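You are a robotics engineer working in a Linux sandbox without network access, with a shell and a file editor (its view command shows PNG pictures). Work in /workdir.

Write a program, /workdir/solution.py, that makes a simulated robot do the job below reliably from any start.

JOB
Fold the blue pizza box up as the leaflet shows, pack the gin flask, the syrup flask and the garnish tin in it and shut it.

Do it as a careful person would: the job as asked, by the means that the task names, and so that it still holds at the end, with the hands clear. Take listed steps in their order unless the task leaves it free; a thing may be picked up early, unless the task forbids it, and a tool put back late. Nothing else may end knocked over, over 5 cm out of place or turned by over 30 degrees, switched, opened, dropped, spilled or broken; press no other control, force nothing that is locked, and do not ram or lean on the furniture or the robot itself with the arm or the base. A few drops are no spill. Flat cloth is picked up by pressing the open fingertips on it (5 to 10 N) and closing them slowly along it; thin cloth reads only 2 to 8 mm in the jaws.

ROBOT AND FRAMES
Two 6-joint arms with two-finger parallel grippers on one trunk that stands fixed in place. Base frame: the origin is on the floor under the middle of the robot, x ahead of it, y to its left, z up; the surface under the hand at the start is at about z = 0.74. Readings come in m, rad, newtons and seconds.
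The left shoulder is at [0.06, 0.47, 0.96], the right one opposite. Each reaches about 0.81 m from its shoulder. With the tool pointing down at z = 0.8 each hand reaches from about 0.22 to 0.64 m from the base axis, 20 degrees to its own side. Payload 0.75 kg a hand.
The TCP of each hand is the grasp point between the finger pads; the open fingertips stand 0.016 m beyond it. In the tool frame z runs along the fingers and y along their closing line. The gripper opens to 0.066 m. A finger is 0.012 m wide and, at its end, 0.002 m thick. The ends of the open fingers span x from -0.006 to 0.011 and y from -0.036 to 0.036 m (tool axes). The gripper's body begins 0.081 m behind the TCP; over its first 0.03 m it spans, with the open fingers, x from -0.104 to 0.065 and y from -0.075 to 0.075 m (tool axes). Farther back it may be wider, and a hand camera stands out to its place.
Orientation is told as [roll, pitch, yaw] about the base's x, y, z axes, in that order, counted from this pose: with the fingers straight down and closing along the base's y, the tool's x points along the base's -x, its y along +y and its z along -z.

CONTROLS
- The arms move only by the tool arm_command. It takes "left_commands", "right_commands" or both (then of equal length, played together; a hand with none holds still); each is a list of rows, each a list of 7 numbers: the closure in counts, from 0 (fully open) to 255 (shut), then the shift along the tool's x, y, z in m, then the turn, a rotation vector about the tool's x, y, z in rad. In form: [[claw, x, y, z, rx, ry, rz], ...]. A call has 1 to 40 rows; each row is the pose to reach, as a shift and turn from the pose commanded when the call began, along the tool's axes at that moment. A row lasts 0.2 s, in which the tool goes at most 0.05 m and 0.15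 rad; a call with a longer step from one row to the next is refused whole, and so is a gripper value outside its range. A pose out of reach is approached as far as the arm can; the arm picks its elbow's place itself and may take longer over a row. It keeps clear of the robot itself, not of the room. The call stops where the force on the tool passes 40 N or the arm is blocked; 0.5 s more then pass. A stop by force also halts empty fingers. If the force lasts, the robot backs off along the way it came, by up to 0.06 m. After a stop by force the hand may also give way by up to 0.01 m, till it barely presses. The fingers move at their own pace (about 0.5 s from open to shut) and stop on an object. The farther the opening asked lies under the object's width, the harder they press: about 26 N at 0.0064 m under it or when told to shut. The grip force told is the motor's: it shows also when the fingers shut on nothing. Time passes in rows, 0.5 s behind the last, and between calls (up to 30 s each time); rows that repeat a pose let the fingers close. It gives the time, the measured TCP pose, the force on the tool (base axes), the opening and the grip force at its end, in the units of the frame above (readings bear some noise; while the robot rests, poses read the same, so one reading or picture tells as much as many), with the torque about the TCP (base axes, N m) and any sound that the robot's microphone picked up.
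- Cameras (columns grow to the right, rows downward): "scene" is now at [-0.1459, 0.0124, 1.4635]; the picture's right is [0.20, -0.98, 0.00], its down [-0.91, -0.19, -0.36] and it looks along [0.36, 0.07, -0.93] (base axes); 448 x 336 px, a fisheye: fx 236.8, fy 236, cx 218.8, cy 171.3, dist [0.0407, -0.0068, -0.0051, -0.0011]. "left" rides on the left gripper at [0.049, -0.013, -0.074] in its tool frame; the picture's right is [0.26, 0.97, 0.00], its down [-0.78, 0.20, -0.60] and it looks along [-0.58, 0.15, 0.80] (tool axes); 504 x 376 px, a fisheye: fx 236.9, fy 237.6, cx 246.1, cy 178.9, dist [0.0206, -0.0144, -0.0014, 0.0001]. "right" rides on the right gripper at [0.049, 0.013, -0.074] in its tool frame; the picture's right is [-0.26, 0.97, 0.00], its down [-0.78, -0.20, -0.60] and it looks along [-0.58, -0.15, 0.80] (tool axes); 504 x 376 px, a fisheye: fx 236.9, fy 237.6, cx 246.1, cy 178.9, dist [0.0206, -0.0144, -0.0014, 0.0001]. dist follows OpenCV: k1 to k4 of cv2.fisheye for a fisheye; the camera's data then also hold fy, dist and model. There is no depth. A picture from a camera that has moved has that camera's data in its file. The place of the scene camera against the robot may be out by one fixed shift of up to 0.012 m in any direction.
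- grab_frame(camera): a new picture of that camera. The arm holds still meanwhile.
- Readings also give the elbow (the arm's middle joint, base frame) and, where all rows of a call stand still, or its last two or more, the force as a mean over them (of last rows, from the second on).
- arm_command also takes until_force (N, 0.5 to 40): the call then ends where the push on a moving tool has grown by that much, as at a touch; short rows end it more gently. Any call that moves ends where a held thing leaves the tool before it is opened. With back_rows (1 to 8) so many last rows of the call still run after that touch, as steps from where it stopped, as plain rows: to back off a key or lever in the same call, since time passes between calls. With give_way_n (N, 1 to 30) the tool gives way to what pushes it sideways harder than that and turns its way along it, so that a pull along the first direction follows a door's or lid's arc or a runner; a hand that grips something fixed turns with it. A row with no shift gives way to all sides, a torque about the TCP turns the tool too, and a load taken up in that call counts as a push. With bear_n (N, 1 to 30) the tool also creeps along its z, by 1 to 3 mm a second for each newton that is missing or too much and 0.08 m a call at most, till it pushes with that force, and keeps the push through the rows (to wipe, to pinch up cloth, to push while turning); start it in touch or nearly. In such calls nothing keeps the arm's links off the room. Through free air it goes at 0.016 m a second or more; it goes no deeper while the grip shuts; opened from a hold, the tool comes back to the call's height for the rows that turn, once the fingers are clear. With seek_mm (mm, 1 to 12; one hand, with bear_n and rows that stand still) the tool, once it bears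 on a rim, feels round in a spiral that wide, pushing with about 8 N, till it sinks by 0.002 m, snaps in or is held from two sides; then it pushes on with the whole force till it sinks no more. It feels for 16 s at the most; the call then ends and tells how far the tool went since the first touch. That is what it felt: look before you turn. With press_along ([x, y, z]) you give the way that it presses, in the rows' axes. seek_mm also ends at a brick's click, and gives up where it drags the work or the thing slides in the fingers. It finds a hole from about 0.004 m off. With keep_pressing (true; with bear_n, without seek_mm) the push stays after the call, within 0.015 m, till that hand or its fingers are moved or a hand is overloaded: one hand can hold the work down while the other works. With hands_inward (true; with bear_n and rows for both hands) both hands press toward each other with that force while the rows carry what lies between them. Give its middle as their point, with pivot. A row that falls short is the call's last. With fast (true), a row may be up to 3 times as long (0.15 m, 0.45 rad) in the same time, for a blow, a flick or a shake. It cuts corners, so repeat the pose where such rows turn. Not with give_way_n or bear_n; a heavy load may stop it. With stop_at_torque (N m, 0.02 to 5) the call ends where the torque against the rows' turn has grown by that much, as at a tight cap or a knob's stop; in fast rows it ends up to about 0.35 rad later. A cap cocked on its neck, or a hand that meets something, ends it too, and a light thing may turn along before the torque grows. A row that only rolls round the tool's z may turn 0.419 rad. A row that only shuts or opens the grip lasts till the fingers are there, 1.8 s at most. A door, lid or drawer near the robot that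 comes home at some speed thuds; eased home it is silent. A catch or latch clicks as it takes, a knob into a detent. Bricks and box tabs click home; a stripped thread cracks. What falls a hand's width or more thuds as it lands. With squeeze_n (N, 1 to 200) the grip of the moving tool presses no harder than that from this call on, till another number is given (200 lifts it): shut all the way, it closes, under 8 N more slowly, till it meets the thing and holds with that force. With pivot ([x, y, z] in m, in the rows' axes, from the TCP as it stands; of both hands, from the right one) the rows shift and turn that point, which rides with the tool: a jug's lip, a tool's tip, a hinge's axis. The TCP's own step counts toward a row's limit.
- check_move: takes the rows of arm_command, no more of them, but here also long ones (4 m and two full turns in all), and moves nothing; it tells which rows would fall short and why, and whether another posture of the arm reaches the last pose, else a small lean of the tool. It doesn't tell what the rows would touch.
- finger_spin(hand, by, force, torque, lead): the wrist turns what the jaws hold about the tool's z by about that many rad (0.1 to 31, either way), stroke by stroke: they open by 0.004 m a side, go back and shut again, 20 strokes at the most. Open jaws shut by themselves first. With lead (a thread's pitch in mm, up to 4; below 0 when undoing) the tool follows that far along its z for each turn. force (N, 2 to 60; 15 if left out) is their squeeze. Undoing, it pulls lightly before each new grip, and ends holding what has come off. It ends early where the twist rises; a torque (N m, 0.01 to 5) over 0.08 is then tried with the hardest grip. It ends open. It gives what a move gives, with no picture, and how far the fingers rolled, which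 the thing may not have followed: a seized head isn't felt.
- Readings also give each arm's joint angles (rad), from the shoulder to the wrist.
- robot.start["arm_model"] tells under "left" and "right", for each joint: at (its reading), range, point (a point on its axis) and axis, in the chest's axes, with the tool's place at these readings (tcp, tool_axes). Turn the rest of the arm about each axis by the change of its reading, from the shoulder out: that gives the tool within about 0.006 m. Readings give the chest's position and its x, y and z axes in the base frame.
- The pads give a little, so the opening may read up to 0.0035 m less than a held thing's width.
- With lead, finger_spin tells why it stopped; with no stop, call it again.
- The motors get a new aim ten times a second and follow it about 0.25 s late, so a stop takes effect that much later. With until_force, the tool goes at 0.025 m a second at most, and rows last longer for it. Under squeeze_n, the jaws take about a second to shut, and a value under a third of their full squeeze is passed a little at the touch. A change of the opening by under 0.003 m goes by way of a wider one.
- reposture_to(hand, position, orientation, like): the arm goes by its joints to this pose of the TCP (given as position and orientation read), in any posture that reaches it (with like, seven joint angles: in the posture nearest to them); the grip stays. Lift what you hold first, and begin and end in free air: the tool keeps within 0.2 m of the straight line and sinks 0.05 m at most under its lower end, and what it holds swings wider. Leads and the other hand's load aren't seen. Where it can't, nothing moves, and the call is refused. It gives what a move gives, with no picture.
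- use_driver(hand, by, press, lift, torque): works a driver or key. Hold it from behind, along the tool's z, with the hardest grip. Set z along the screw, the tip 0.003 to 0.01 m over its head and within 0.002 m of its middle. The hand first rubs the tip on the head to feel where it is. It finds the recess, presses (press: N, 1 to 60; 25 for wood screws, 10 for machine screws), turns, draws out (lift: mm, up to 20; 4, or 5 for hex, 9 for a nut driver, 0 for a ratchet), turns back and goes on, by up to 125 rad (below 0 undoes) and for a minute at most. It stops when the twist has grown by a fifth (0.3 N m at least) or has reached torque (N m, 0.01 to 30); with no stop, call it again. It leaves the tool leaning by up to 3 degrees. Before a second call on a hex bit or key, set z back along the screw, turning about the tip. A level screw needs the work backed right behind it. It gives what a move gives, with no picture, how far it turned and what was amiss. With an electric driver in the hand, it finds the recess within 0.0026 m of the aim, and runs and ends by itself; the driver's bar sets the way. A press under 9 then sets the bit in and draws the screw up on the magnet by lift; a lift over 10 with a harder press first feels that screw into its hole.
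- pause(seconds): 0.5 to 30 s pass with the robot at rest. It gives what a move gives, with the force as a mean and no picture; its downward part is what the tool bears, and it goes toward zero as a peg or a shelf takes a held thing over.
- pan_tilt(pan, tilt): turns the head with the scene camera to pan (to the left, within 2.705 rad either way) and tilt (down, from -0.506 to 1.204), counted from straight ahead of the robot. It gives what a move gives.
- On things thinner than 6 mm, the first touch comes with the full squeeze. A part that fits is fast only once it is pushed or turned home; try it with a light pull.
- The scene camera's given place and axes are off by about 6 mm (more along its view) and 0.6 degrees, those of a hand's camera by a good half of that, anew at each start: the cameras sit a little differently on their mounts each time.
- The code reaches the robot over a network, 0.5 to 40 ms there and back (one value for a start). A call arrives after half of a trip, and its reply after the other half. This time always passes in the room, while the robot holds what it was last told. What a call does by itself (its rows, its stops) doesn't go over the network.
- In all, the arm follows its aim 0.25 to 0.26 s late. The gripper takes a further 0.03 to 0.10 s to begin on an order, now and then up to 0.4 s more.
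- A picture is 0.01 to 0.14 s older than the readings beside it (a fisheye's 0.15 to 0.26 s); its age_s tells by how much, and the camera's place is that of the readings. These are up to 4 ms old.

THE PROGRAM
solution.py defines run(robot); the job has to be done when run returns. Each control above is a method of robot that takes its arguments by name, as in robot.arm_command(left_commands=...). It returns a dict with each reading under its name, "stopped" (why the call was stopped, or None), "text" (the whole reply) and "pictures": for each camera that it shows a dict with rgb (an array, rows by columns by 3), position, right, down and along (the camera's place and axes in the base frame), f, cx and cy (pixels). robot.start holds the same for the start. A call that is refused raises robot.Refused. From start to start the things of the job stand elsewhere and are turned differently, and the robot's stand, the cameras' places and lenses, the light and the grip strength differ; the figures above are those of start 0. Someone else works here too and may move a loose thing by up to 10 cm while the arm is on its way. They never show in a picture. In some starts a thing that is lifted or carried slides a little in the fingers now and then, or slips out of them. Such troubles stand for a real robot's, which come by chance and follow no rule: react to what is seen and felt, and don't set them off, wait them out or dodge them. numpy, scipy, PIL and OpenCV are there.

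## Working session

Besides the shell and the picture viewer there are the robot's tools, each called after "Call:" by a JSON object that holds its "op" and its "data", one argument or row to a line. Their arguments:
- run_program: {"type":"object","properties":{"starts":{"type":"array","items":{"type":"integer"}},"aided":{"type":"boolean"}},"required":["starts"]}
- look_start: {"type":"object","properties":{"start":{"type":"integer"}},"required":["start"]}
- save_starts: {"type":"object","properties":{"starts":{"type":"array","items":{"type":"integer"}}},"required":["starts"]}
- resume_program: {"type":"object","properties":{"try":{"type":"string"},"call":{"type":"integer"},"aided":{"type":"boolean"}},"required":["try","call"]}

Start 0 reads:
t: 0.0
left_position: [0.3331, 0.1217, 1.0543]
left_orientation: [0.01, 0.007, 0.0]
left_contact_force: [-0.1, -0.3, -0.4]
left_ft_torque: [0.05, 0.02, -0.01]
left_opening: 0.066
left_grasp_force: 0.0
left_joint angles: [0.906, 0.302, 0.0, 1.183, 0.0, 1.669, 0.904]
left_elbow: [0.1501, 0.3551, 1.229]
right_position: [0.394, -0.1389, 0.9727]
right_orientation: [-0.01, 0.009, 0.0]
right_contact_force: [1.2, 1.3, 0.5]
right_ft_torque: [0.08, -0.02, -0.02]
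right_opening: 0.066
right_grasp_force: 0.0
right_joint angles: [0.782, 0.415, 0.0, 1.283, -0.002, 1.457, 0.78]
right_elbow: [0.1838, -0.346, 1.211]
chest position: [0.0, -0.0004, 0.9599]
chest axes: [[1.0, 0.0, 0.0], [0.0, 1.0, 0.0], [0.0, 0.0, 1.0]]
head pan, tilt: [0.201, 1.201]
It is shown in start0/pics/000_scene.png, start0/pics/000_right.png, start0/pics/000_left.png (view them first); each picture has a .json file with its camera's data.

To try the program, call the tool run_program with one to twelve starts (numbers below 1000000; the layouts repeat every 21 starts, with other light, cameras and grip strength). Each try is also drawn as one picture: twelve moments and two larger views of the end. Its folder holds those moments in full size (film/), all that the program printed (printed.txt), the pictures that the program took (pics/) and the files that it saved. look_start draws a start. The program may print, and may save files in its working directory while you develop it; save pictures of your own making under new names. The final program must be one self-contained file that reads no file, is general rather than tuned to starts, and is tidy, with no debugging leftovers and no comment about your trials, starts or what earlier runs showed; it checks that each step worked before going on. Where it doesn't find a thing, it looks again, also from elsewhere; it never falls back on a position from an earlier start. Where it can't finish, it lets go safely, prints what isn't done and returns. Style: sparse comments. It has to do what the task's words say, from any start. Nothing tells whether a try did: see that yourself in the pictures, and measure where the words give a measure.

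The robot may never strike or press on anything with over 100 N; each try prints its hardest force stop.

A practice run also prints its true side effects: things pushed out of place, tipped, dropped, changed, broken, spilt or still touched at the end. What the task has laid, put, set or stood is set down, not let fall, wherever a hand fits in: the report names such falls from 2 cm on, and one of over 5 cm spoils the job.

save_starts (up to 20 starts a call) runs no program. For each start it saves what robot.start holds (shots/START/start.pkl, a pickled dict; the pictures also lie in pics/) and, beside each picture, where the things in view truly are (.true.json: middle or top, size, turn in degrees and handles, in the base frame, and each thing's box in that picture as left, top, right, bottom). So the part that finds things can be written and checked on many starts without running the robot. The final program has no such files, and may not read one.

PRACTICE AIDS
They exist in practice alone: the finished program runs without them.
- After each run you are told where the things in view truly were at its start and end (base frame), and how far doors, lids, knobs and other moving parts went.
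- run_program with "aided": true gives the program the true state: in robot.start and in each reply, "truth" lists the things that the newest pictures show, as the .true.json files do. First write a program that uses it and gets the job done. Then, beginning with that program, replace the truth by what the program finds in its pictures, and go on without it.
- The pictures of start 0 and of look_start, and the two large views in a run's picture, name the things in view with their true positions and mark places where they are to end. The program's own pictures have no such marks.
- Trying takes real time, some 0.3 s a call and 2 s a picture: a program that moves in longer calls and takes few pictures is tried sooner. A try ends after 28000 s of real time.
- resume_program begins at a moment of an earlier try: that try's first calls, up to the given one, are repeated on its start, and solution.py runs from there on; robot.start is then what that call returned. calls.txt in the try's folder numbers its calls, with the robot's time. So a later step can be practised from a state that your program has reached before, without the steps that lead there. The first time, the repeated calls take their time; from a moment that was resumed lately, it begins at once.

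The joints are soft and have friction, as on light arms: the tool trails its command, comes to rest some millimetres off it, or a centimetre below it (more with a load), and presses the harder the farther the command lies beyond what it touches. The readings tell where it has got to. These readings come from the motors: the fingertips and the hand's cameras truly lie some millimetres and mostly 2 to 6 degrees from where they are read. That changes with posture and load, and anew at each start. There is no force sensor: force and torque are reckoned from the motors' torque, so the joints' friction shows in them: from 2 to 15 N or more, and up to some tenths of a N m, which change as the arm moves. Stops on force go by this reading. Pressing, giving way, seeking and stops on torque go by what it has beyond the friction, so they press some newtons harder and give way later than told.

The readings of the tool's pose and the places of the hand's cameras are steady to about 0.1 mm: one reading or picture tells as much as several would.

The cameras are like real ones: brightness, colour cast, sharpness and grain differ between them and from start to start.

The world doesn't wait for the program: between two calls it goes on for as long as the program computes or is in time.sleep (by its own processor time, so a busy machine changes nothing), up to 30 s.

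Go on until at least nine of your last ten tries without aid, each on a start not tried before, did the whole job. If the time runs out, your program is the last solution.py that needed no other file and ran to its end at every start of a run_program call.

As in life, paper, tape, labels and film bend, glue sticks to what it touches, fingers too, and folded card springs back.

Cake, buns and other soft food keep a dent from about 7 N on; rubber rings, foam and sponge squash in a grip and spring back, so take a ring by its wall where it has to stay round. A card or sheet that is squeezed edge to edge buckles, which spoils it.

```bash
cd /workdir; ls -laR . | head -60; cat start0/pics/*.json; nproc; free -g
```

```text
.:
total 16
drwxr-xr-x  4 agent agent 4096 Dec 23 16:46 .
drwxr-xr-x 22 root  root  4096 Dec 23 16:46 ..
drwxr-xr-x  2 agent agent 4096 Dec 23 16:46 pics
drwxr-xr-x  3 agent agent 4096 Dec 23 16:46 start0

./pics:
total 8
drwxr-xr-x 2 agent agent 4096 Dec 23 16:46 .
drwxr-xr-x 4 agent agent 4096 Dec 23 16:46 ..

./start0:
total 12
drwxr-xr-x 3 agent agent 4096 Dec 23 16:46 .
drwxr-xr-x 4 agent agent 4096 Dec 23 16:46 ..
drwxr-xr-x 2 agent agent 4096 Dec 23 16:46 pics

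./start0/pics:
total 796
drwxr-xr-x 2 agent agent   4096 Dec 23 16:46 .
drwxr-xr-x 3 agent agent   4096 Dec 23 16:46 ..
-rw-r--r-- 1 agent agent    274 Jan  1  1970 000_left.json
-rw-r--r-- 1 agent agent 268115 Jan  1  1970 000_left.png
-rw-r--r-- 1 agent agent    277 Jan  1  1970 000_right.json
-rw-r--r-- 1 agent agent 298407 Jan  1  1970 000_right.png
-rw-r--r-- 1 agent agent    274 Jan  1  1970 000_scene.json
-rw-r--r-- 1 agent agent 224480 Jan  1  1970 000_scene.png
{"position": [0.2855, 0.1081, 1.1271], "right": [-0.2549, 0.9669, 0.0116], "down": [0.7796, 0.1984, 0.5939], "along": [0.572, 0.1605, -0.8044], "f": 236.9, "cx": 246.1, "cy": 178.9, "fy": 237.6, "dist": [0.0206, -0.0144, -0.0014, 0.0001], "model": "fisheye", "age_s": 0.181}{"position": [0.3463, -0.1264, 1.0472], "right": [0.2559, 0.9666, -0.0121], "down": [0.7806, -0.1992, 0.5924], "along": [0.5702, -0.161, -0.8056], "f": 236.9, "cx": 246.1, "cy": 178.9, "fy": 237.6, "dist": [0.0206, -0.0144, -0.0014, 0.0001], "model": "fisheye", "age_s": 0.206}{"position": [-0.1459, 0.0124, 1.4635], "right": [0.1992, -0.98, 0.0], "down": [-0.9134, -0.1857, -0.3624], "along": [0.3551, 0.0722, -0.932], "f": 236.8, "cx": 218.8, "cy": 171.3, "fy": 236.0, "dist": [0.0407, -0.0068, -0.0051, -0.0011], "model": "fisheye", "age_s": 0.255}2
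               total        used        free      shared  buff/cache   available
Mem:               3           0           3           0           0           3
Swap:              0           0           0
```

View /workdir/start0/pics/000_scene.png

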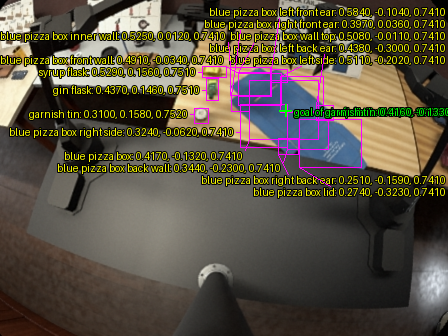

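View /workdir/start0/pics/000_right.png

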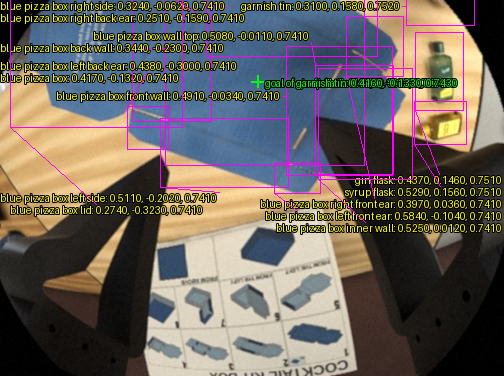

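View /workdir/start0/pics/000_left.png

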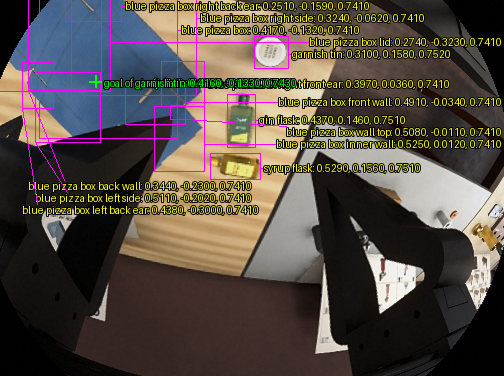

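Call:
{"op": "save_starts", "data": {
  "starts": [0,1,2,3,4,5,6,7,8,9,10,11,12,13,14,15,16,17,18,19]
}}

```text
shots/0: start.pkl, pics/000_scene.true.json, pics/000_right.true.json, pics/000_left.true.json
shots/1: start.pkl, pics/000_scene.true.json, pics/000_right.true.json, pics/000_left.true.json
shots/2: start.pkl, pics/000_scene.true.json, pics/000_right.true.json, pics/000_left.true.json
shots/3: start.pkl, pics/000_scene.true.json, pics/000_right.true.json, pics/000_left.true.json
shots/4: start.pkl, pics/000_scene.true.json, pics/000_right.true.json, pics/000_left.true.json
shots/5: start.pkl, pics/000_scene.true.json, pics/000_right.true.json, pics/000_left.true.json
shots/6: start.pkl, pics/000_scene.true.json, pics/000_right.true.json, pics/000_left.true.json
shots/7: start.pkl, pics/000_scene.true.json, pics/000_right.true.json, pics/000_left.true.json
shots/8: start.pkl, pics/000_scene.true.json, pics/000_right.true.json, pics/000_left.true.json
shots/9: start.pkl, pics/000_scene.true.json, pics/000_right.true.json, pics/000_left.true.json
shots/10: start.pkl, pics/000_scene.true.json, pics/000_right.true.json, pics/000_left.true.json
shots/11: start.pkl, pics/000_scene.true.json, pics/000_right.true.json, pics/000_left.true.json
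shots/12: start.pkl, pics/000_scene.true.json, pics/000_right.true.json, pics/000_left.true.json
shots/13: start.pkl, pics/000_scene.true.json, pics/000_right.true.json, pics/000_left.true.json
shots/14: start.pkl, pics/000_scene.true.json, pics/000_right.true.json, pics/000_left.true.json
shots/15: start.pkl, pics/000_scene.true.json, pics/000_right.true.json, pics/000_left.true.json
shots/16: start.pkl, pics/000_scene.true.json, pics/000_right.true.json, pics/000_left.true.json
shots/17: start.pkl, pics/000_scene.true.json, pics/000_right.true.json, pics/000_left.true.json
shots/18: start.pkl, pics/000_scene.true.json, pics/000_right.true.json, pics/000_left.true.json
shots/19: start.pkl, pics/000_scene.true.json, pics/000_right.true.json, pics/000_left.true.json
```

```bash
cd /workdir; ls -R shots | head -30; python3 -V; python3 -c "import cv2, scipy, numpy; print(cv2.__version__, scipy.__version__, numpy.__version__)"; pip list 2>/dev/null
```

```text
shots:
0
1
10
11
12
13
14
15
16
17
18
19
2
3
4
5
6
7
8
9

shots/0:
pics
start.pkl

shots/0/pics:
000_left.json
000_left.png
000_left.true.json
Python 3.13.15
4.12.0 1.16.1 2.3.5
```

```bash
cd /workdir; cat shots/0/pics/000_scene.true.json; echo; python3 -c "
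import pickle
d=pickle.load(open('shots/0/start.pkl','rb'))
for k,v in d.items():
    if k=='pictures':
        for c,p in v.items(): print(c,{a:(b if a!='rgb' else b.shape) for a,b in p.items()})
    else: print(k,repr(v))
"
```

```text
{"time_s": 0.0, "things": [{"name": "blue pizza box", "centre": [0.417, -0.132, 0.741], "size": [0.183, 0.193, 0.003], "yaw": 143.0, "tilt": 0, "foot_top_z": [0.74, 0.743], "box": [249, 80, 318, 139]}, {"name": "gin flask", "centre": [0.437, 0.146, 0.751], "size": [0.04, 0.093, 0.022], "yaw": 98.0, "tilt": 0, "foot_top_z": [0.74, 0.762], "box": [206, 78, 218, 100]}, {"name": "blue pizza box inside", "top": [0.416, -0.133, 0.743], "size": [0.156, 0.156], "yaw": 143.0}, {"name": "syrup flask", "centre": [0.529, 0.156, 0.751], "size": [0.04, 0.093, 0.022], "yaw": -178.0, "tilt": 0, "foot_top_z": [0.74, 0.762], "box": [202, 66, 226, 77]}, {"name": "garnish tin", "centre": [0.31, 0.158, 0.752], "size": [0.048, 0.048, 0.024], "yaw": 1.0, "tilt": 0, "foot_top_z": [0.74, 0.764], "box": [194, 108, 208, 123]}, {"name": "blue pizza box back wall", "centre": [0.344, -0.23, 0.741], "moves": "turns", "axis": [-0.8, 0.6, 0.0], "pivot": [0.359, -0.209, 0.741], "now": -0.0, "shut_open": [90.0, 0.0], "box": [287, 111, 328, 149]}, {"name": "blue pizza box right side", "centre": [0.324, -0.062, 0.741], "moves": "turns", "axis": [0.6, 0.8, 0.0], "pivot": [0.344, -0.077, 0.741], "now": 0.0, "shut_open": [90.0, 0.0], "box": [240, 104, 287, 147]}, {"name": "blue pizza box left side", "centre": [0.511, -0.202, 0.741], "moves": "turns", "axis": [-0.6, -0.8, 0.0], "pivot": [0.49, -0.187, 0.741], "now": 0.0, "shut_open": [90.0, 0.0], "box": [280, 76, 323, 112]}, {"name": "blue pizza box front wall", "centre": [0.491, -0.034, 0.741], "moves": "turns", "axis": [0.8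, -0.6, 0.0], "pivot": [0.475, -0.055, 0.741], "now": -0.0, "shut_open": [90.0, 0.0], "box": [238, 73, 281, 105]}, {"name": "blue pizza box right back ear", "centre": [0.251, -0.159, 0.741], "handles": [[0.241, -0.179, 0.741]], "moves": "turns", "axis": [-0.8, 0.6, 0.0], "pivot": [0.267, -0.136, 0.741], "now": 0.0, "shut_open": [90.0, 0.0], "box": [278, 138, 298, 154]}, {"name": "blue pizza box left back ear", "centre": [0.438, -0.3, 0.741], "handles": [[0.416, -0.311, 0.741]], "moves": "turns", "axis": [-0.8, 0.6, 0.0], "pivot": [0.456, -0.277, 0.741], "now": 0.0, "shut_open": [90.0, 0.0], "box": [316, 105, 333, 120]}, {"name": "blue pizza box wall top", "centre": [0.508, -0.011, 0.741], "moves": "turns", "axis": [0.8, -0.6, 0.0], "pivot": [0.506, -0.014, 0.741], "now": -0.0, "shut_open": [90.0, 0.0], "box": [238, 72, 271, 96]}, {"name": "blue pizza box right front ear", "centre": [0.397, 0.036, 0.741], "handles": [[0.414, 0.052, 0.741]], "moves": "turns", "axis": [0.8, -0.6, 0.0], "pivot": [0.379, 0.013, 0.741], "now": -0.0, "shut_open": [90.0, 0.0], "box": [231, 95, 249, 111]}, {"name": "blue pizza box left front ear", "centre": [0.584, -0.104, 0.741], "handles": [[0.59, -0.08, 0.741]], "moves": "turns", "axis": [0.8, -0.6, 0.0], "pivot": [0.567, -0.128, 0.741], "now": -0.0, "shut_open": [90.0, 0.0], "box": [271, 69, 287, 82]}, {"name": "blue pizza box inner wall", "centre": [0.525, 0.012, 0.741], "handles": [[0.535, 0.025, 0.741]], "moves": "turns", "axis": [0.8, -0.6, 0.0], "pivot": [0.51, -0.009, 0.741], "now": -0.0, "shut_open": [90.0, 0.0], "box": [230, 67, 270, 95]}, {"name": "blue pizza box lid", "centre": [0.274, -0.323, 0.741], "moves": "turns", "axis": [-0.8, 0.6, 0.0], "pivot": [0.329, -0.25, 0.741], "now": -0.0, "shut_open": [90.0, 0.0], "box": [299, 119,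 361, 167]}]}
stopped None
text 't: 0.0\nleft_position: [0.3331, 0.1217, 1.0543]\nleft_orientation: [0.01, 0.007, 0.0]\nleft_contact_force: [-0.1, -0.3, -0.4]\nleft_ft_torque: [0.05, 0.02, -0.01]\nleft_opening: 0.066\nleft_grasp_force: 0.0\nleft_joint angles: [0.906, 0.302, 0.0, 1.183, 0.0, 1.669, 0.904]\nleft_elbow: [0.1501, 0.3551, 1.229]\nright_position: [0.394, -0.1389, 0.9727]\nright_orientation: [-0.01, 0.009, 0.0]\nright_contact_force: [1.2, 1.3, 0.5]\nright_ft_torque: [0.08, -0.02, -0.02]\nright_opening: 0.066\nright_grasp_force: 0.0\nright_joint angles: [0.782, 0.415, 0.0, 1.283, -0.002, 1.457, 0.78]\nright_elbow: [0.1838, -0.346, 1.211]\nchest position: [0.0, -0.0004, 0.9599]\nchest axes: [[1.0, 0.0, 0.0], [0.0, 1.0, 0.0], [0.0, 0.0, 1.0]]\nhead pan, tilt: [0.201, 1.201]'
t 0.0
left_position [0.3331, 0.1217, 1.0543]
left_orientation [0.01, 0.007, 0.0]
left_contact_force [-0.1, -0.3, -0.4]
left_ft_torque [0.05, 0.02, -0.01]
left_opening 0.066
left_grasp_force 0.0
left_joint angles [0.906, 0.302, 0.0, 1.183, 0.0, 1.669, 0.904]
left_elbow [0.1501, 0.3551, 1.229]
right_position [0.394, -0.1389, 0.9727]
right_orientation [-0.01, 0.009, 0.0]
right_contact_force [1.2, 1.3, 0.5]
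right_ft_torque [0.08, -0.02, -0.02]
right_opening 0.066
right_grasp_force 0.0
right_joint angles [0.782, 0.415, 0.0, 1.283, -0.002, 1.457, 0.78]
right_elbow [0.1838, -0.346, 1.211]
chest position [0.0, -0.0004, 0.9599]
chest axes [[1.0, 0.0, 0.0], [0.0, 1.0, 0.0], [0.0, 0.0, 1.0]]
head pan, tilt [0.201, 1.201]
scene {'position': array([-0.1459,  0.0124,  1.4635]), 'right': array([ 0.1992, -0.98  ,  0.    ]), 'down': array([-0.9134, -0.1857, -0.3624]), 'along': array([ 0.3551,  0.0722, -0.932 ]), 'f': 236.8, 'cx': 218.8, 'cy': 171.3, 'fy': 236.0, 'dist': array([ 0.0407, -0.0068, -0.0051, -0.0011]), 'model': 'fisheye', 'age_s': 0.255, 'rgb': (336, 448, 3)}
right {'position': array([ 0.3463, -0.1264,  1.0472]), 'right': array([ 0.2559,  0.9666, -0.0121]), 'down': array([ 0.7806, -0.1992,  0.5924]), 'along': array([ 0.5702, -0.161 , -0.8056]), 'f': 236.9, 'cx': 246.1, 'cy': 178.9, 'fy': 237.6, 'dist': array([ 0.0206, -0.0144, -0.0014,  0.0001]), 'model': 'fisheye', 'age_s': 0.206, 'rgb': (376, 504, 3)}
left {'position': array([0.2855, 0.1081, 1.1271]), 'right': array([-0.2549,  0.9669,  0.0116]), 'down': array([0.7796, 0.1984, 0.5939]), 'along': array([ 0.572 ,  0.1605, -0.8044]), 'f': 236.9, 'cx': 246.1, 'cy': 178.9, 'fy': 237.6, 'dist': array([ 0.0206, -0.0144, -0.0014,  0.0001]), 'model': 'fisheye', 'age_s': 0.181, 'rgb': (376, 504, 3)}
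arm_model {'left': {'at': [0.90617, 0.30177, 0.0, 1.18421, -0.0007, 1.66836, 0.9046], 'range': [[-3.05433, 3.05433], [-1.81514, 1.22173], [0.0, 0.0], [0.03491, 3.10669], [-3.05433, 3.05433], [-1.8326, 2.19911], [-3.05433, 3.05433]], 'point': [[0.06, 0.47, -0.048], [0.06, 0.47, 0.0], [0.06, 0.47, 0.0], [0.1501, 0.355, 0.2687], [0.273, 0.1982, 0.2857], [0.3344, 0.1197, 0.2942], [0.3336, 0.1208, 0.1894]], 'axis': [[0.0, 0.0, -1.0], [0.7872, 0.6167, 0.0], [0.0, 0.0, 0.0], [0.7872, 0.6167, 0.0], [-0.6145, 0.7844, -0.0847], [0.7872, 0.6168, 0.0008], [0.0072, -0.0105, 0.9999]], 'slides': [False, False, False, False, False, False, False], 'tcp': [0.333, 0.1218, 0.0944], 'tool_axes': [[-1.0, 0.0007, 0.0065], [0.0008, 0.9999, 0.0105], [-0.0065, 0.0105, -0.9999]]}, 'right': {'at': [0.78173, 0.41469, 0.0, 1.28334, -0.00087, 1.45718, 0.78034], 'range': [[-3.05433, 3.05433], [-1.81514, 1.22173], [0.0, 0.0], [0.03491, 3.10669], [-3.05433, 3.05433], [-1.8326, 2.19911], [-3.05433, 3.05433]], 'point': [[0.06, -0.47, -0.0481], [0.06, -0.47, 0.0], [0.06, -0.47, 0.0], [0.1845, -0.3464, 0.2506], [0.3253, -0.2067, 0.2252], [0.3957, -0.1368, 0.2125], [0.3947, -0.1379, 0.1077]], 'axis': [[0.0, 0.0, 1.0], [-0.7045, 0.7097, 0.0], [0.0, 0.0, 0.0], [-0.7045, 0.7097, 0.0], [0.704, 0.6988, -0.127], [-0.7046, 0.7096, -0.0009], [-0.0091, -0.0103, -0.9999]], 'slides': [False, False, False, False, False, False, False], 'tcp': [0.3939, -0.1389, 0.0128], 'tool_axes': [[-1.0, -0.0007, 0.0083], [-0.0007, 0.9999, -0.0103], [-0.0083, -0.0103, -0.9999]]}}
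```

```bash
cd /workdir; mkdir -p v; python3 -c "
import cv2,numpy as np
im=cv2.imread('shots/0/pics/000_right.png')
im=cv2.resize(cv2.rotate(im,cv2.ROTATE_180),None,fx=3,fy=3,interpolation=cv2.INTER_CUBIC)
cv2.imwrite('v/a.png',im)
ims=[cv2.imread(f'shots/{i}/pics/000_scene.png')[:200] for i in range(20)]
cv2.imwrite('v/b.png',np.vstack([np.hstack(ims[i:i+4]) for i in range(0,20,4)]))
"
```

```text
(no output)
```

View /workdir/v/a.png

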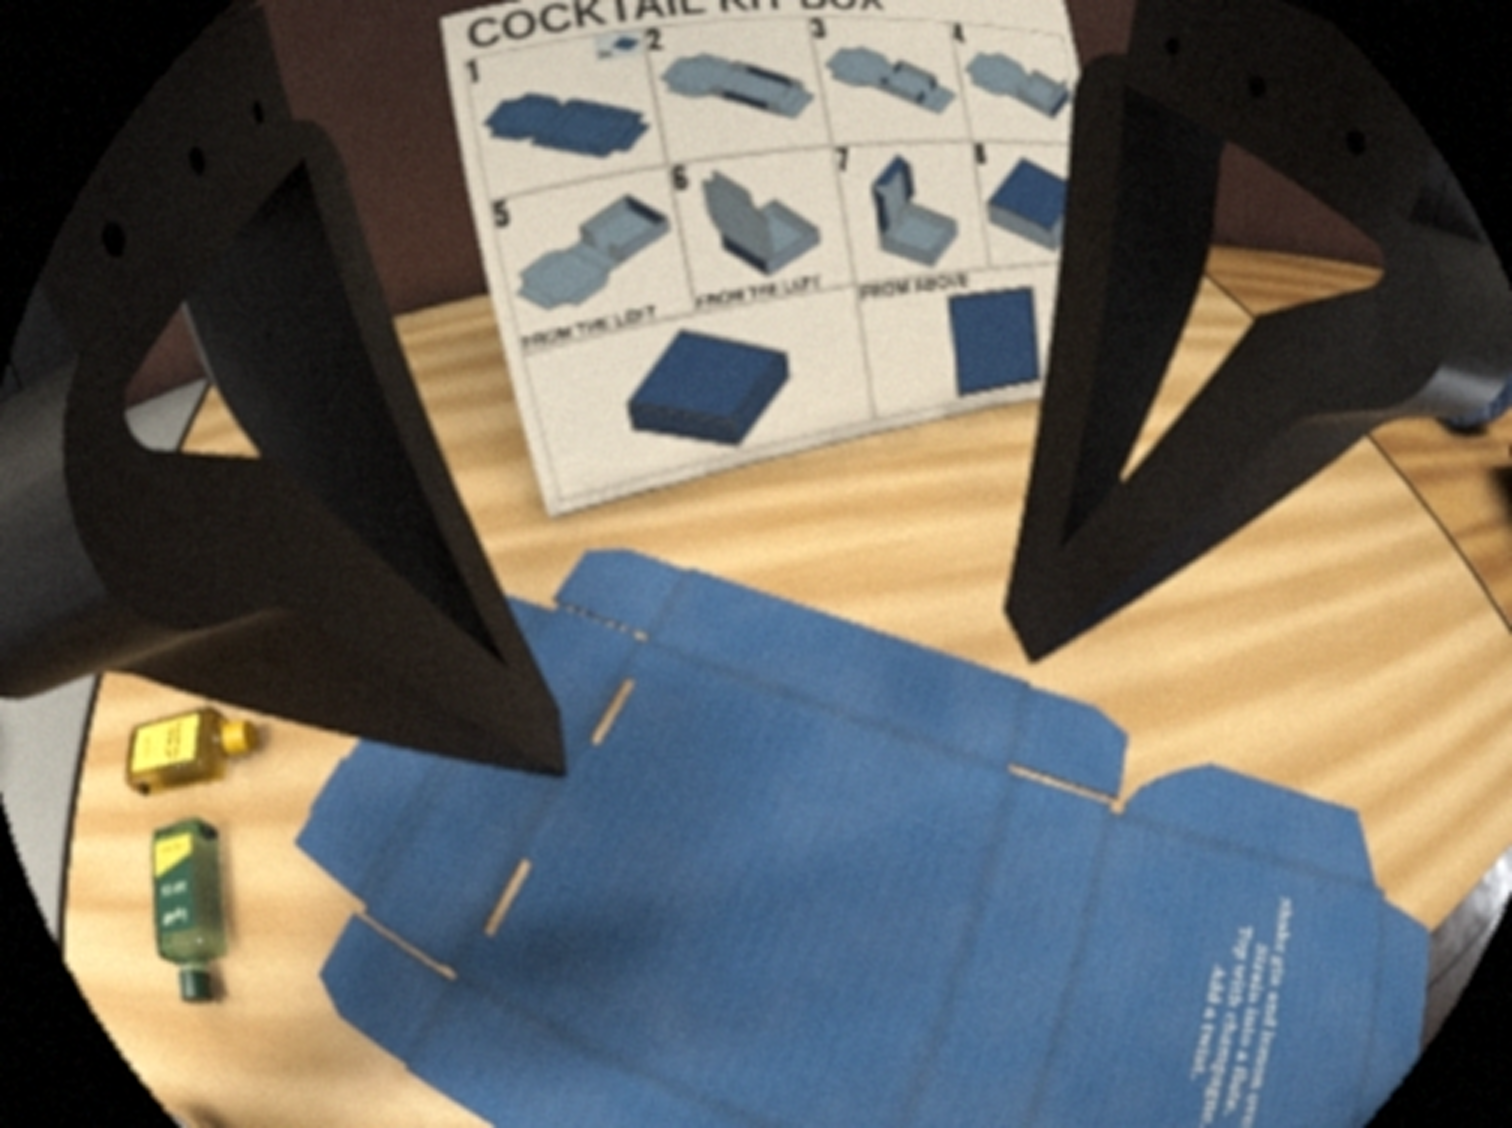

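View /workdir/v/b.png

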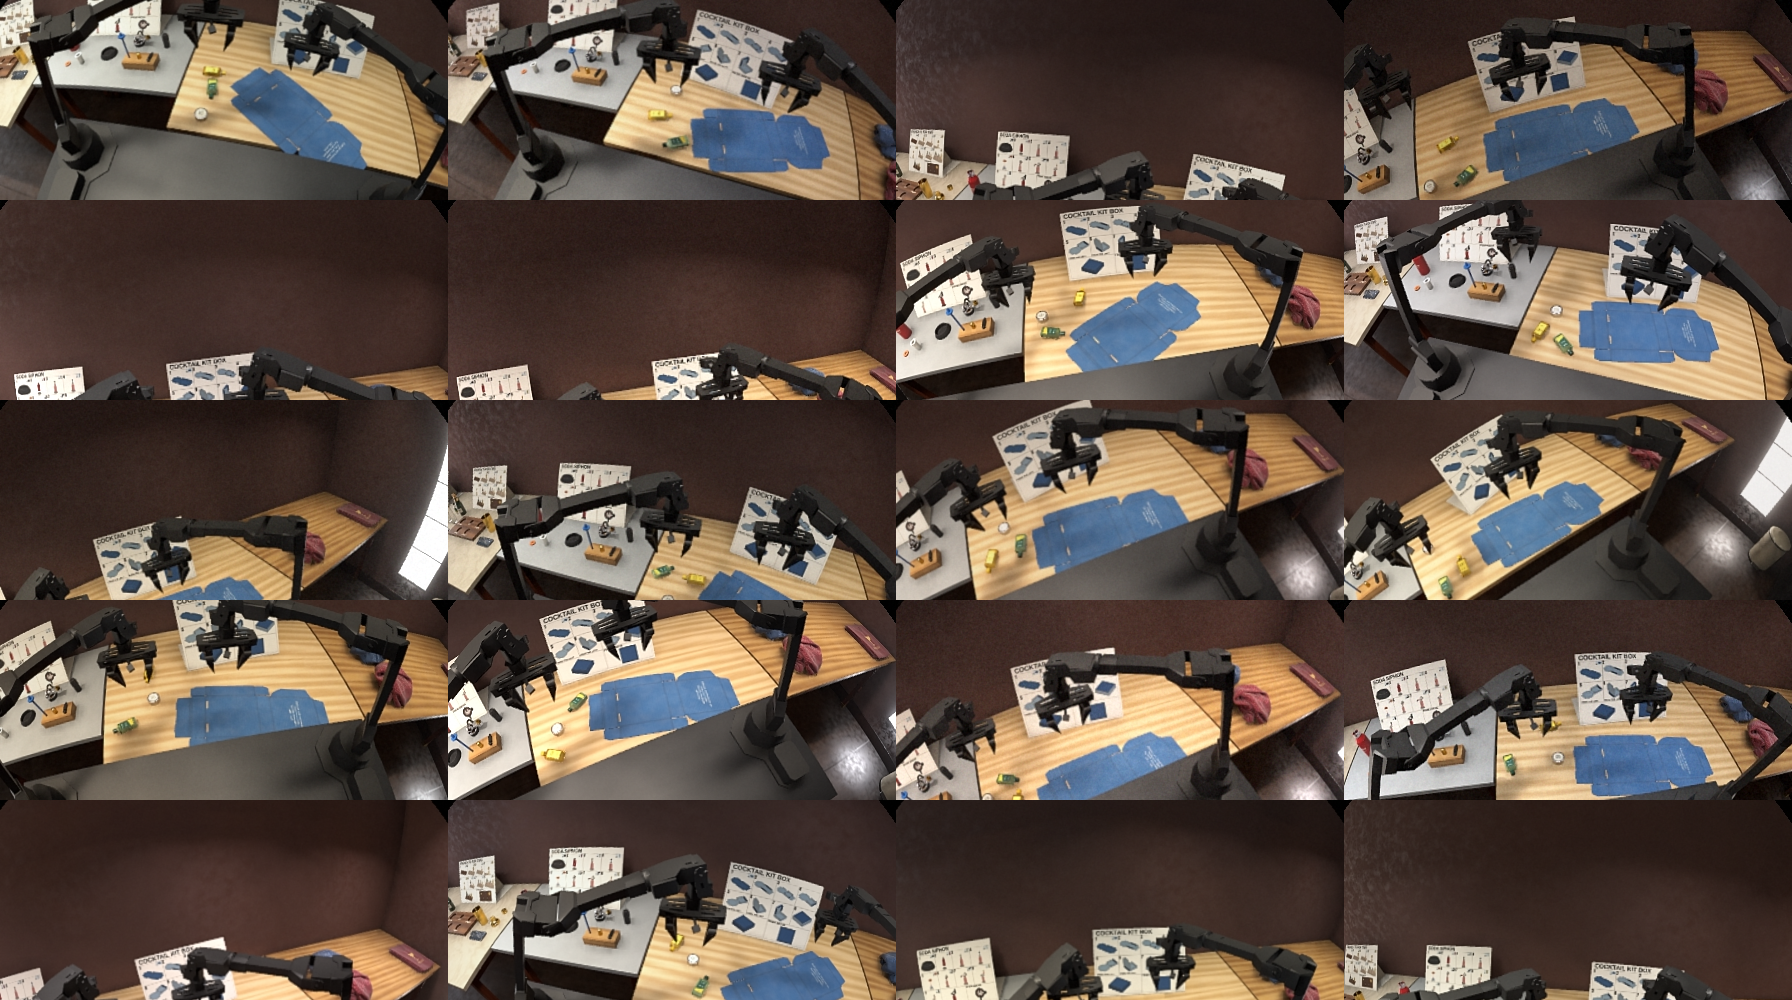

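```bash
cd /workdir; python3 -c "
import json,pickle,glob
for i in range(20):
    th={}
    for c in ['scene','left','right']:
        for t in json.load(open(f'shots/{i}/pics/000_{c}.true.json'))['things']: th[t['name']]=t
    d=pickle.load(open(f'shots/{i}/start.pkl','rb'))
    s=f'{i:2d} '
    for n in ['blue pizza box','gin flask','syrup flask','garnish tin']:
        t=th.get(n)
        s+=(f\"{t['centre']} {t['yaw']:.0f} | \" if t else 'none |')
    print(s, th['blue pizza box']['size'], [n for n in th if 'pizza' not in n and 'flask' not in n and 'tin' not in n])
    print('     ',d['left_position'],d['right_position'],d['head pan, tilt'],d['chest position'])
"
```

```text
 0 [0.417, -0.132, 0.741] 143 | [0.437, 0.146, 0.751] 98 | [0.529, 0.156, 0.751] -178 | [0.31, 0.158, 0.752] 1 |  [0.183, 0.193, 0.003] []
      [0.3331, 0.1217, 1.0543] [0.394, -0.1389, 0.9727] [0.201, 1.201] [0.0, -0.0004, 0.9599]
 1 [0.417, -0.133, 0.741] -163 | [0.307, 0.113, 0.751] 31 | [0.411, 0.203, 0.751] -164 | [0.555, 0.18, 0.752] 32 |  [0.183, 0.193, 0.003] []
      [0.3215, 0.1485, 1.0275] [0.3239, -0.1433, 1.0427] [0.307, 1.114] [-0.0, 0.0, 0.96]
 2 [0.329, -0.241, 0.741] 172 | [0.393, 0.144, 0.751] 102 | [0.372, 0.036, 0.751] 99 | [0.528, 0.018, 0.752] -57 |  [0.183, 0.193, 0.003] []
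      [0.3489, 0.0605, 1.021] [0.3521, -0.2248, 0.9736] [0.197, 0.609] [0.0, 0.0, 0.96]
 3 [0.352, -0.12, 0.741] 174 | [0.299, 0.174, 0.751] 25 | [0.469, 0.218, 0.751] -167 | [0.309, 0.311, 0.752] 52 |  [0.183, 0.193, 0.003] ['leaflet']
      [0.3946, 0.2497, 1.0531] [0.3396, -0.0987, 0.9942] [-0.382, 1.1] [0.0002, 0.0001, 0.9602]
 4 [0.473, -0.176, 0.741] -161 | [0.304, 0.15, 0.751] -132 | [0.417, 0.061, 0.751] -45 | [0.536, 0.184, 0.752] 85 |  [0.183, 0.193, 0.003] []
      [0.2751, 0.092, 1.0628] [0.3078, -0.175, 1.0758] [-0.173, 0.564] [0.0001, -0.0, 0.96]
 5 [0.405, -0.28, 0.741] 159 | [0.436, 0.019, 0.751] 70 | [0.577, 0.044, 0.751] -108 | [0.573, -0.047, 0.752] -20 |  [0.183, 0.193, 0.003] []
      [0.3518, 0.0371, 0.9797] [0.3512, -0.3182, 1.0437] [-0.279, 0.562] [0.0, -0.0002, 0.96]
 6 [0.345, -0.154, 0.741] -151 | [0.403, 0.104, 0.751] 162 | [0.566, -0.017, 0.751] -108 | [0.49, 0.144, 0.752] -61 |  [0.183, 0.193, 0.003] ['siphon spout']
      [0.3835, 0.1665, 0.9681] [0.4033, -0.2156, 0.9838] [-0.197, 1.115] [-0.0001, -0.0, 0.96]
 7 [0.445, -0.097, 0.741] -167 | [0.304, 0.135, 0.751] 140 | [0.336, 0.238, 0.751] 76 | [0.448, 0.203, 0.752] 19 |  [0.183, 0.193, 0.003] ['siphon spout', 'riser tube', 'soda charger', 'charger holder', 'drying block']
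      [0.4394, 0.3097, 1.0027] [0.2803, -0.0736, 1.0646] [0.257, 1.112] [-0.0001, 0.0001, 0.9599]
 8 [0.457, -0.306, 0.741] 170 | [0.511, -0.029, 0.751] 49 | [0.479, 0.099, 0.751] 2 | [0.308, -0.048, 0.752] -178 |  [0.183, 0.193, 0.003] []
      [0.3506, 0.0491, 1.0176] [0.3895, -0.2674, 0.9972] [-0.653, 0.684] [0.0001, 0.0, 0.9599]
 9 [0.389, -0.175, 0.741] 158 | [0.474, 0.203, 0.751] -139 | [0.467, 0.075, 0.751] 1 | [0.337, 0.147, 0.752] 164 |  [0.183, 0.193, 0.003] ['siphon spout']
      [0.3259, 0.1389, 1.03] [0.3291, -0.131, 1.0597] [0.264, 0.864] [0.0002, 0.0, 0.96]
10 [0.33, -0.143, 0.741] 175 | [0.379, 0.106, 0.751] 73 | [0.369, 0.23, 0.751] 65 | [0.486, 0.151, 0.752] -104 |  [0.183, 0.193, 0.003] []
      [0.3307, 0.1257, 0.9824] [0.3306, -0.1262, 0.9897] [-0.419, 1.148] [-0.0, -0.0001, 0.9601]
11 [0.444, -0.298, 0.741] 177 | [0.377, 0.082, 0.751] 84 | [0.424, -0.012, 0.751] -96 | [0.594, 0.079, 0.752] 70 |  [0.183, 0.193, 0.003] []
      [0.3444, 0.0808, 1.0007] [0.3306, -0.2566, 1.042] [-0.667, 1.054] [-0.0002, -0.0001, 0.9599]
12 [0.321, -0.162, 0.741] 170 | [0.354, 0.23, 0.751] 14 | [0.596, 0.126, 0.751] 80 | [0.452, 0.112, 0.752] 22 |  [0.183, 0.193, 0.003] []
      [0.3354, 0.1127, 0.9863] [0.3289, -0.1307, 0.9873] [-0.199, 1.201] [0.0001, -0.0001, 0.9602]
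13 [0.391, -0.181, 0.741] 166 | [0.504, 0.051, 0.751] 31 | [0.32, 0.194, 0.751] -33 | [0.415, 0.15, 0.752] -163 |  [0.183, 0.193, 0.003] []
      [0.2718, 0.1008, 1.0608] [0.3222, -0.1474, 1.0604] [-0.436, 1.201] [0.0002, -0.0001, 0.96]
14 [0.26, -0.151, 0.741] -179 | [0.426, 0.145, 0.751] 151 | [0.318, 0.132, 0.751] -113 | [0.373, 0.241, 0.752] 81 |  [0.183, 0.193, 0.003] ['siphon spout', 'charger holder']
      [0.3888, 0.1545, 0.9664] [0.331, -0.1247, 1.0028] [-0.445, 1.018] [0.0, 0.0, 0.96]
15 [0.363, -0.332, 0.741] 174 | [0.411, 0.114, 0.751] 103 | [0.588, -0.061, 0.751] -165 | [0.412, -0.07, 0.752] -99 |  [0.183, 0.193, 0.003] []
      [0.3529, 0.0215, 0.9777] [0.3475, -0.3146, 0.9921] [-0.154, 0.977] [0.0, 0.0001, 0.9599]
16 [0.457, -0.233, 0.741] -180 | [0.314, -0.01, 0.751] -29 | [0.356, 0.116, 0.751] 93 | [0.57, 0.121, 0.752] -143 |  [0.183, 0.193, 0.003] []
      [0.3397, 0.103, 1.0477] [0.3735, -0.1878, 0.9951] [-0.424, 0.613] [0.0001, -0.0001, 0.9602]
17 [0.37, -0.305, 0.741] -151 | [0.338, -0.016, 0.751] -109 | [0.527, 0.112, 0.751] 76 | [0.449, 0.031, 0.752] -33 |  [0.183, 0.193, 0.003] ['leaflet']
      [0.2867, 0.0424, 1.0431] [0.4416, -0.4025, 0.9897] [0.202, 0.955] [0.0, -0.0002, 0.96]
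18 [0.359, -0.283, 0.741] 143 | [0.335, -0.041, 0.751] 72 | [0.375, 0.103, 0.751] 160 | [0.591, -0.045, 0.752] -87 |  [0.183, 0.193, 0.003] ['leaflet']
      [0.3539, -0.001, 0.9943] [0.4051, -0.3015, 0.9892] [-0.206, 0.668] [0.0, 0.0001, 0.9601]
19 [0.441, -0.203, 0.741] -168 | [0.455, 0.112, 0.751] -111 | [0.427, 0.247, 0.751] -171 | [0.605, 0.12, 0.752] -20 |  [0.183, 0.193, 0.003] ['siphon spout']
      [0.3793, 0.1756, 0.9866] [0.3208, -0.1501, 1.053] [0.138, 0.562] [0.0002, -0.0001, 0.9599]
```

Call:
{"op": "look_start", "data": {
  "start": 6
}}

```text
t: 0.0
left_position: [0.3835, 0.1665, 0.9681]
left_orientation: [0.009, 0.009, 0.0]
left_contact_force: [0.1, 0.9, -0.4]
left_ft_torque: [-0.03, -0.01, 0.0]
left_opening: 0.066
left_grasp_force: 0.0
left_joint angles: [0.754, 0.325, 0.0, 1.44, 0.0, 1.391, 0.752]
left_elbow: [0.1709, 0.3659, 1.2252]
right_position: [0.4033, -0.2156, 0.9838]
right_orientation: [-0.007, 0.011, 0.003]
right_contact_force: [-0.3, 0.5, -1.0]
right_ft_torque: [0.0, 0.02, 0.0]
right_opening: 0.066
right_grasp_force: 0.0
right_joint angles: [0.637, 0.258, 0.0, 1.485, 0.0, 1.412, 0.634]
right_elbow: [0.168, -0.39, 1.2348]
chest position: [-0.0001, -0.0, 0.96]
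chest axes: [[1.0, 0.0004, 0.0], [-0.0004, 1.0, 0.0], [0.0, 0.0, 1.0]]
head pan, tilt: [-0.197, 1.115]
pictures: runs/002_start6/pics/000_scene.png, runs/002_start6/pics/000_right.png, runs/002_start6/pics/000_left.png
```

```bash
cd /workdir; cat > lib0.py <<'EOF'
import numpy as np, cv2, math, time, pickle
from scipy.spatial.transform import Rotation as Rot

R0 = np.diag([-1.0, 1.0, -1.0])
def rpy2R(o): return Rot.from_euler('xyz', o).as_matrix() @ R0
def R2rpy(R): return Rot.from_matrix(R @ R0).as_euler('xyz')
def Rz(a): return Rot.from_rotvec([0, 0, a]).as_matrix()
def Rx(a): return Rot.from_rotvec([a, 0, 0]).as_matrix()
def Ry(a): return Rot.from_rotvec([0, a, 0]).as_matrix()
D = math.radians

class Bot:
    def __init__(s, robot):
        s.r = robot; s.last = robot.start
        s.cmd = {h: [np.array(s.last[h + '_position']), rpy2R(s.last[h + '_orientation'])] for h in ('left', 'right')}
        s.grip = {h: int(round(255 * (1 - min(1, s.last[h + '_opening'] / 0.066)))) for h in ('left', 'right')}
    def pos(s, h): return np.array(s.last[h + '_position'])
    def rot(s, h): return rpy2R(s.last[h + '_orientation'])
    def move(s, h, p=None, R=None, g=None, step=0.04, **kw):
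        p0, Ra = s.cmd[h]
        p = p0 if p is None else np.array(p, float); R = Ra if R is None else R
        g = s.grip[h] if g is None else g
        d = Ra.T @ (p - p0); rv = Rot.from_matrix(Ra.T @ R).as_rotvec()
        n = max(1, int(math.ceil(max(np.linalg.norm(d) / step, np.linalg.norm(rv) / 0.14))))
        rows = [[g] + list(map(float, d * k / n)) + list(map(float, rv * k / n)) for k in range(1, n + 1)]
        s.last = s.r.arm_command(**{h + '_commands': rows}, **kw)
        s.cmd[h] = [p, R]; s.grip[h] = g
        if s.last['stopped']: s.cmd[h] = [s.pos(h), s.rot(h)]
        print(h, 'cmd', np.round(p, 4), 'got', s.pos(h), 'dR', np.round(Rot.from_matrix(s.rot(h) @ R.T).as_rotvec(), 3), s.last[h + '_contact_force'], s.last['stopped'], list(s.last.get('pictures', {})))
        return s.last
EOF
cat lib0.py > solution.py; cat >> solution.py <<'EOF'

def run(robot):
    b = Bot(robot)
    r = b.move('right', [0.45, -0.10, 1.0], Ry(D(-35)) @ R0)
    print(r['text']); print(r.keys())
    r = robot.grab_frame(camera='right'); print(r['text']); print(r.keys())
    b.move('right', [0.56, -0.10, 0.95], Ry(D(-35)) @ R0)
    robot.grab_frame(camera='right')
    b.move('right', [0.56, -0.18, 0.95], Ry(D(-35)) @ R0)
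    robot.grab_frame(camera='right')
    b.move('right', [0.40, -0.13, 0.92], Ry(D(25)) @ R0)
    robot.grab_frame(camera='right')
    b.move('right', [0.33, -0.25, 0.92], Ry(D(25)) @ R0)
    robot.grab_frame(camera='right')
    b.move('right', [0.33, -0.13, 0.90], R0, g=255)
    b.move('left', [0.33, 0.13, 1.0], Rz(D(-90)) @ Ry(D(-40)) @ R0)
    robot.grab_frame(camera='left')
    robot.grab_frame(camera='right')
    r = robot.pan_tilt(pan=-0.1, tilt=0.9); print(r['text'])
    robot.grab_frame(camera='scene')
    b.move('right', [0.33, -0.13, 0.90], Rz(D(90)) @ R0, g=255)
    robot.grab_frame(camera='left')
    robot.grab_frame(camera='scene')
    r = robot.check_move(right_commands=[[0,0.5,0,0,0,0,0],[0,0,0,0.1,0,0,0]]); print(r)
EOF
```

```text
(no output)
```

Call:
{"op": "run_program", "data": {
  "starts": [0],
  "aided": true
}}

```text
start 0: the program ran to its end; ended at 16 s after 20 calls; force stops 0; side effects: none; picture: runs/003_start0/film.png
truly, at the start (base frame, m): blue pizza box middle [0.417, -0.132, 0.741], turned 143.0 degrees; gin flask middle [0.437, 0.146, 0.751], turned 98.0 degrees; blue pizza box inside top [0.416, -0.133, 0.743], turned 143.0 degrees; syrup flask middle [0.529, 0.156, 0.751], turned -178.0 degrees; garnish tin middle [0.31, 0.158, 0.752], turned 1.0 degrees; blue pizza box back wall middle [0.344, -0.23, 0.741], turned to -0.0 degrees (shut 90.0, open 0.0); blue pizza box right side middle [0.324, -0.062, 0.741], turned to 0.0 degrees (shut 90.0, open 0.0); blue pizza box left side middle [0.511, -0.202, 0.741], turned to 0.0 degrees (shut 90.0, open 0.0); blue pizza box front wall middle [0.491, -0.034, 0.741], turned to -0.0 degrees (shut 90.0, open 0.0); blue pizza box right back ear middle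 [0.251, -0.159, 0.741], turned to 0.0 degrees (shut 90.0, open 0.0); blue pizza box left back ear middle [0.438, -0.3, 0.741], turned to 0.0 degrees (shut 90.0, open 0.0); blue pizza box wall top middle [0.508, -0.011, 0.741], turned to -0.0 degrees (shut 90.0, open 0.0); blue pizza box right front ear middle [0.397, 0.036, 0.741], turned to -0.0 degrees (shut 90.0, open 0.0); blue pizza box left front ear middle [0.584, -0.104, 0.741], turned to -0.0 degrees (shut 90.0, open 0.0); blue pizza box inner wall middle [0.525, 0.012, 0.741], turned to -0.0 degrees (shut 90.0, open 0.0); blue pizza box lid middle [0.274, -0.323, 0.741], turned to -0.0 degrees (shut 90.0, open 0.0)
truly, at the end (base frame, m): blue pizza box middle [0.417, -0.132, 0.741], turned 143.0 degrees; gin flask middle [0.437, 0.146, 0.751], turned 98.0 degrees; blue pizza box inside top [0.416, -0.133, 0.743], turned 143.0 degrees; syrup flask middle [0.529, 0.156, 0.751], turned -178.0 degrees; garnish tin middle [0.31, 0.158, 0.752], turned 1.0 degrees; blue pizza box right side middle [0.324, -0.062, 0.741], turned to 0.0 degrees (shut 90.0, open 0.0); blue pizza box right back ear middle [0.251, -0.159, 0.741], turned to 0.0 degrees (shut 90.0, open 0.0); blue pizza box back wall middle [0.344, -0.23, 0.741], turned to -0.0 degrees (shut 90.0, open 0.0); blue pizza box right front ear middle [0.397, 0.036, 0.741], turned to -0.0 degrees (shut 90.0, open 0.0); blue pizza box front wall middle [0.491, -0.034, 0.741], turned to -0.0 degrees (shut 90.0, open 0.0); blue pizza box left side middle [0.511, -0.202, 0.741], turned to 0.0 degrees (shut 90.0, open 0.0); blue pizza box right lid wing middle [0.186, -0.262, 0.741], turned to 0.0 degrees (shut 90.0, open 0.0); blue pizza box left back ear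 middle [0.438, -0.3, 0.741], turned to 0.0 degrees (shut 90.0, open 0.0); blue pizza box lid middle [0.274, -0.323, 0.741], turned to -0.0 degrees (shut 90.0, open 0.0); blue pizza box wall top middle [0.508, -0.011, 0.741], turned to -0.0 degrees (shut 90.0, open 0.0); blue pizza box inner wall middle [0.525, 0.012, 0.741], turned to -0.0 degrees (shut 90.0, open 0.0)
truly, parts that move: blue pizza box back wall turns from 90 (shut) to 0 (open) degrees: -0 at the start, -0 to -0 on the way, -0 at the end; blue pizza box right side turns from 90 (shut) to 0 (open) degrees: 0 at the start, 0 to 0 on the way, 0 at the end; blue pizza box left side turns from 90 (shut) to 0 (open) degrees: 0 at the start, 0 to 0 on the way, 0 at the end; blue pizza box front wall turns from 90 (shut) to 0 (open) degrees: -0 at the start, -0 to -0 on the way, -0 at the end; blue pizza box right back ear turns from 90 (shut) to 0 (open) degrees: 0 at the start, 0 to 0 on the way, 0 at the end; blue pizza box left back ear turns from 90 (shut) to 0 (open) degrees: 0 at the start, 0 to 0 on the way, 0 at the end; blue pizza box wall top turns from 90 (shut) to 0 (open) degrees: -0 at the start, -0 to -0 on the way, -0 at the end; blue pizza box right front ear turns from 90 (shut) to 0 (open) degrees: -0 at the start, -0 to -0 on the way, -0 at the end
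51], 'size': [0.04, 0.093, 0.022], 'yaw': -178.0, 'tilt': 0, 'foot_top_z': [0.74, 0.762]}, {'name': 'garnish tin', 'centre': [0.31, 0.158, 0.752], 'size': [0.048, 0.048, 0.024], 'yaw': 1.0, 'tilt': 0, 'foot_top_z': [0.74, 0.764]}, {'name': 'blue pizza box right side', 'centre': [0.324, -0.062, 0.741], 'moves': 'turns', 'axis': [0.6, 0.8, 0.0], 'pivot': [0.344, -0.077, 0.741], 'now': 0.0, 'shut_open': [90.0, 0.0]}, {'name': 'blue pizza box right back ear', 'centre': [0.251, -0.159, 0.741], 'handles': [[0.241, -0.179, 0.741]], 'moves': 'turns', 'axis': [-0.8, 0.6, 0.0], 'pivot': [0.267, -0.136, 0.741], 'now': 0.0, 'shut_open': [90.0, 0.0]}, {'name': 'blue pizza box back wall', 'centre': [0.344, -0.23, 0.741], 'moves': 'turns', 'axis': [-0.8, 0.6, 0.0], 'pivot': [0.359, -0.209, 0.741], 'now': -0.0, 'shut_open': [90.0, 0.0]}, {'name': 'blue pizza box right front ear', 'centre': [0.397, 0.036, 0.741], 'handles': [[0.414, 0.052, 0.741]], 'moves': 'turns', 'axis': [0.8, -0.6, 0.0], 'pivot': [0.379, 0.013, 0.741], 'now': -0.0, 'shut_open': [90.0, 0.0]}, {'name': 'blue pizza box front wall', 'centre': [0.491, -0.034, 0.741], 'moves': 'turns', 'axis': [0.8, -0.6, 0.0], 'pivot': [0.475, -0.055, 0.741], 'now': -0.0, 'shut_open': [90.0, 0.0]}, {'name': 'blue pizza box left side', 'centre': [0.511, -0.202, 0.741], 'moves': 'turns', 'axis': [-0.6, -0.8, 0.0], 'pivot': [0.49, -0.187, 0.741], 'now': 0.0, 'shut_open': [90.0, 0.0]}, {'name': 'blue pizza box right lid wing', 'centre': [0.186, -0.262, 0.741], 'handles': [[0.167, -0.262, 0.741]], 'moves': 'turns', 'axis': [0.6, 0.8, 0.0], 'pivot': [0.204, -0.271, 0.741], 'now': 0.0, 'shut_open': [90.0, 0.0]}, {'name': 'blue pizza box left back ear', 'centre': [0.438, -0.3, 0.741], 'handles': [[0.416, -0.311, 0.741]], 'moves': 'turns', 'axis':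 [-0.8, 0.6, 0.0], 'pivot': [0.456, -0.277, 0.741], 'now': 0.0, 'shut_open': [90.0, 0.0]}, {'name': 'blue pizza box lid', 'centre': [0.274, -0.323, 0.741], 'moves': 'turns', 'axis': [-0.8, 0.6, 0.0], 'pivot': [0.329, -0.25, 0.741], 'now': -0.0, 'shut_open': [90.0, 0.0]}, {'name': 'blue pizza box wall top', 'centre': [0.508, -0.011, 0.741], 'moves': 'turns', 'axis': [0.8, -0.6, 0.0], 'pivot': [0.506, -0.014, 0.741], 'now': -0.0, 'shut_open': [90.0, 0.0]}, {'name': 'blue pizza box inner wall', 'centre': [0.525, 0.012, 0.741], 'handles': [[0.535, 0.025, 0.741]], 'moves': 'turns', 'axis': [0.8, -0.6, 0.0], 'pivot': [0.51, -0.009, 0.741], 'now': -0.0, 'shut_open': [90.0, 0.0]}], 'pictures': {}}
```

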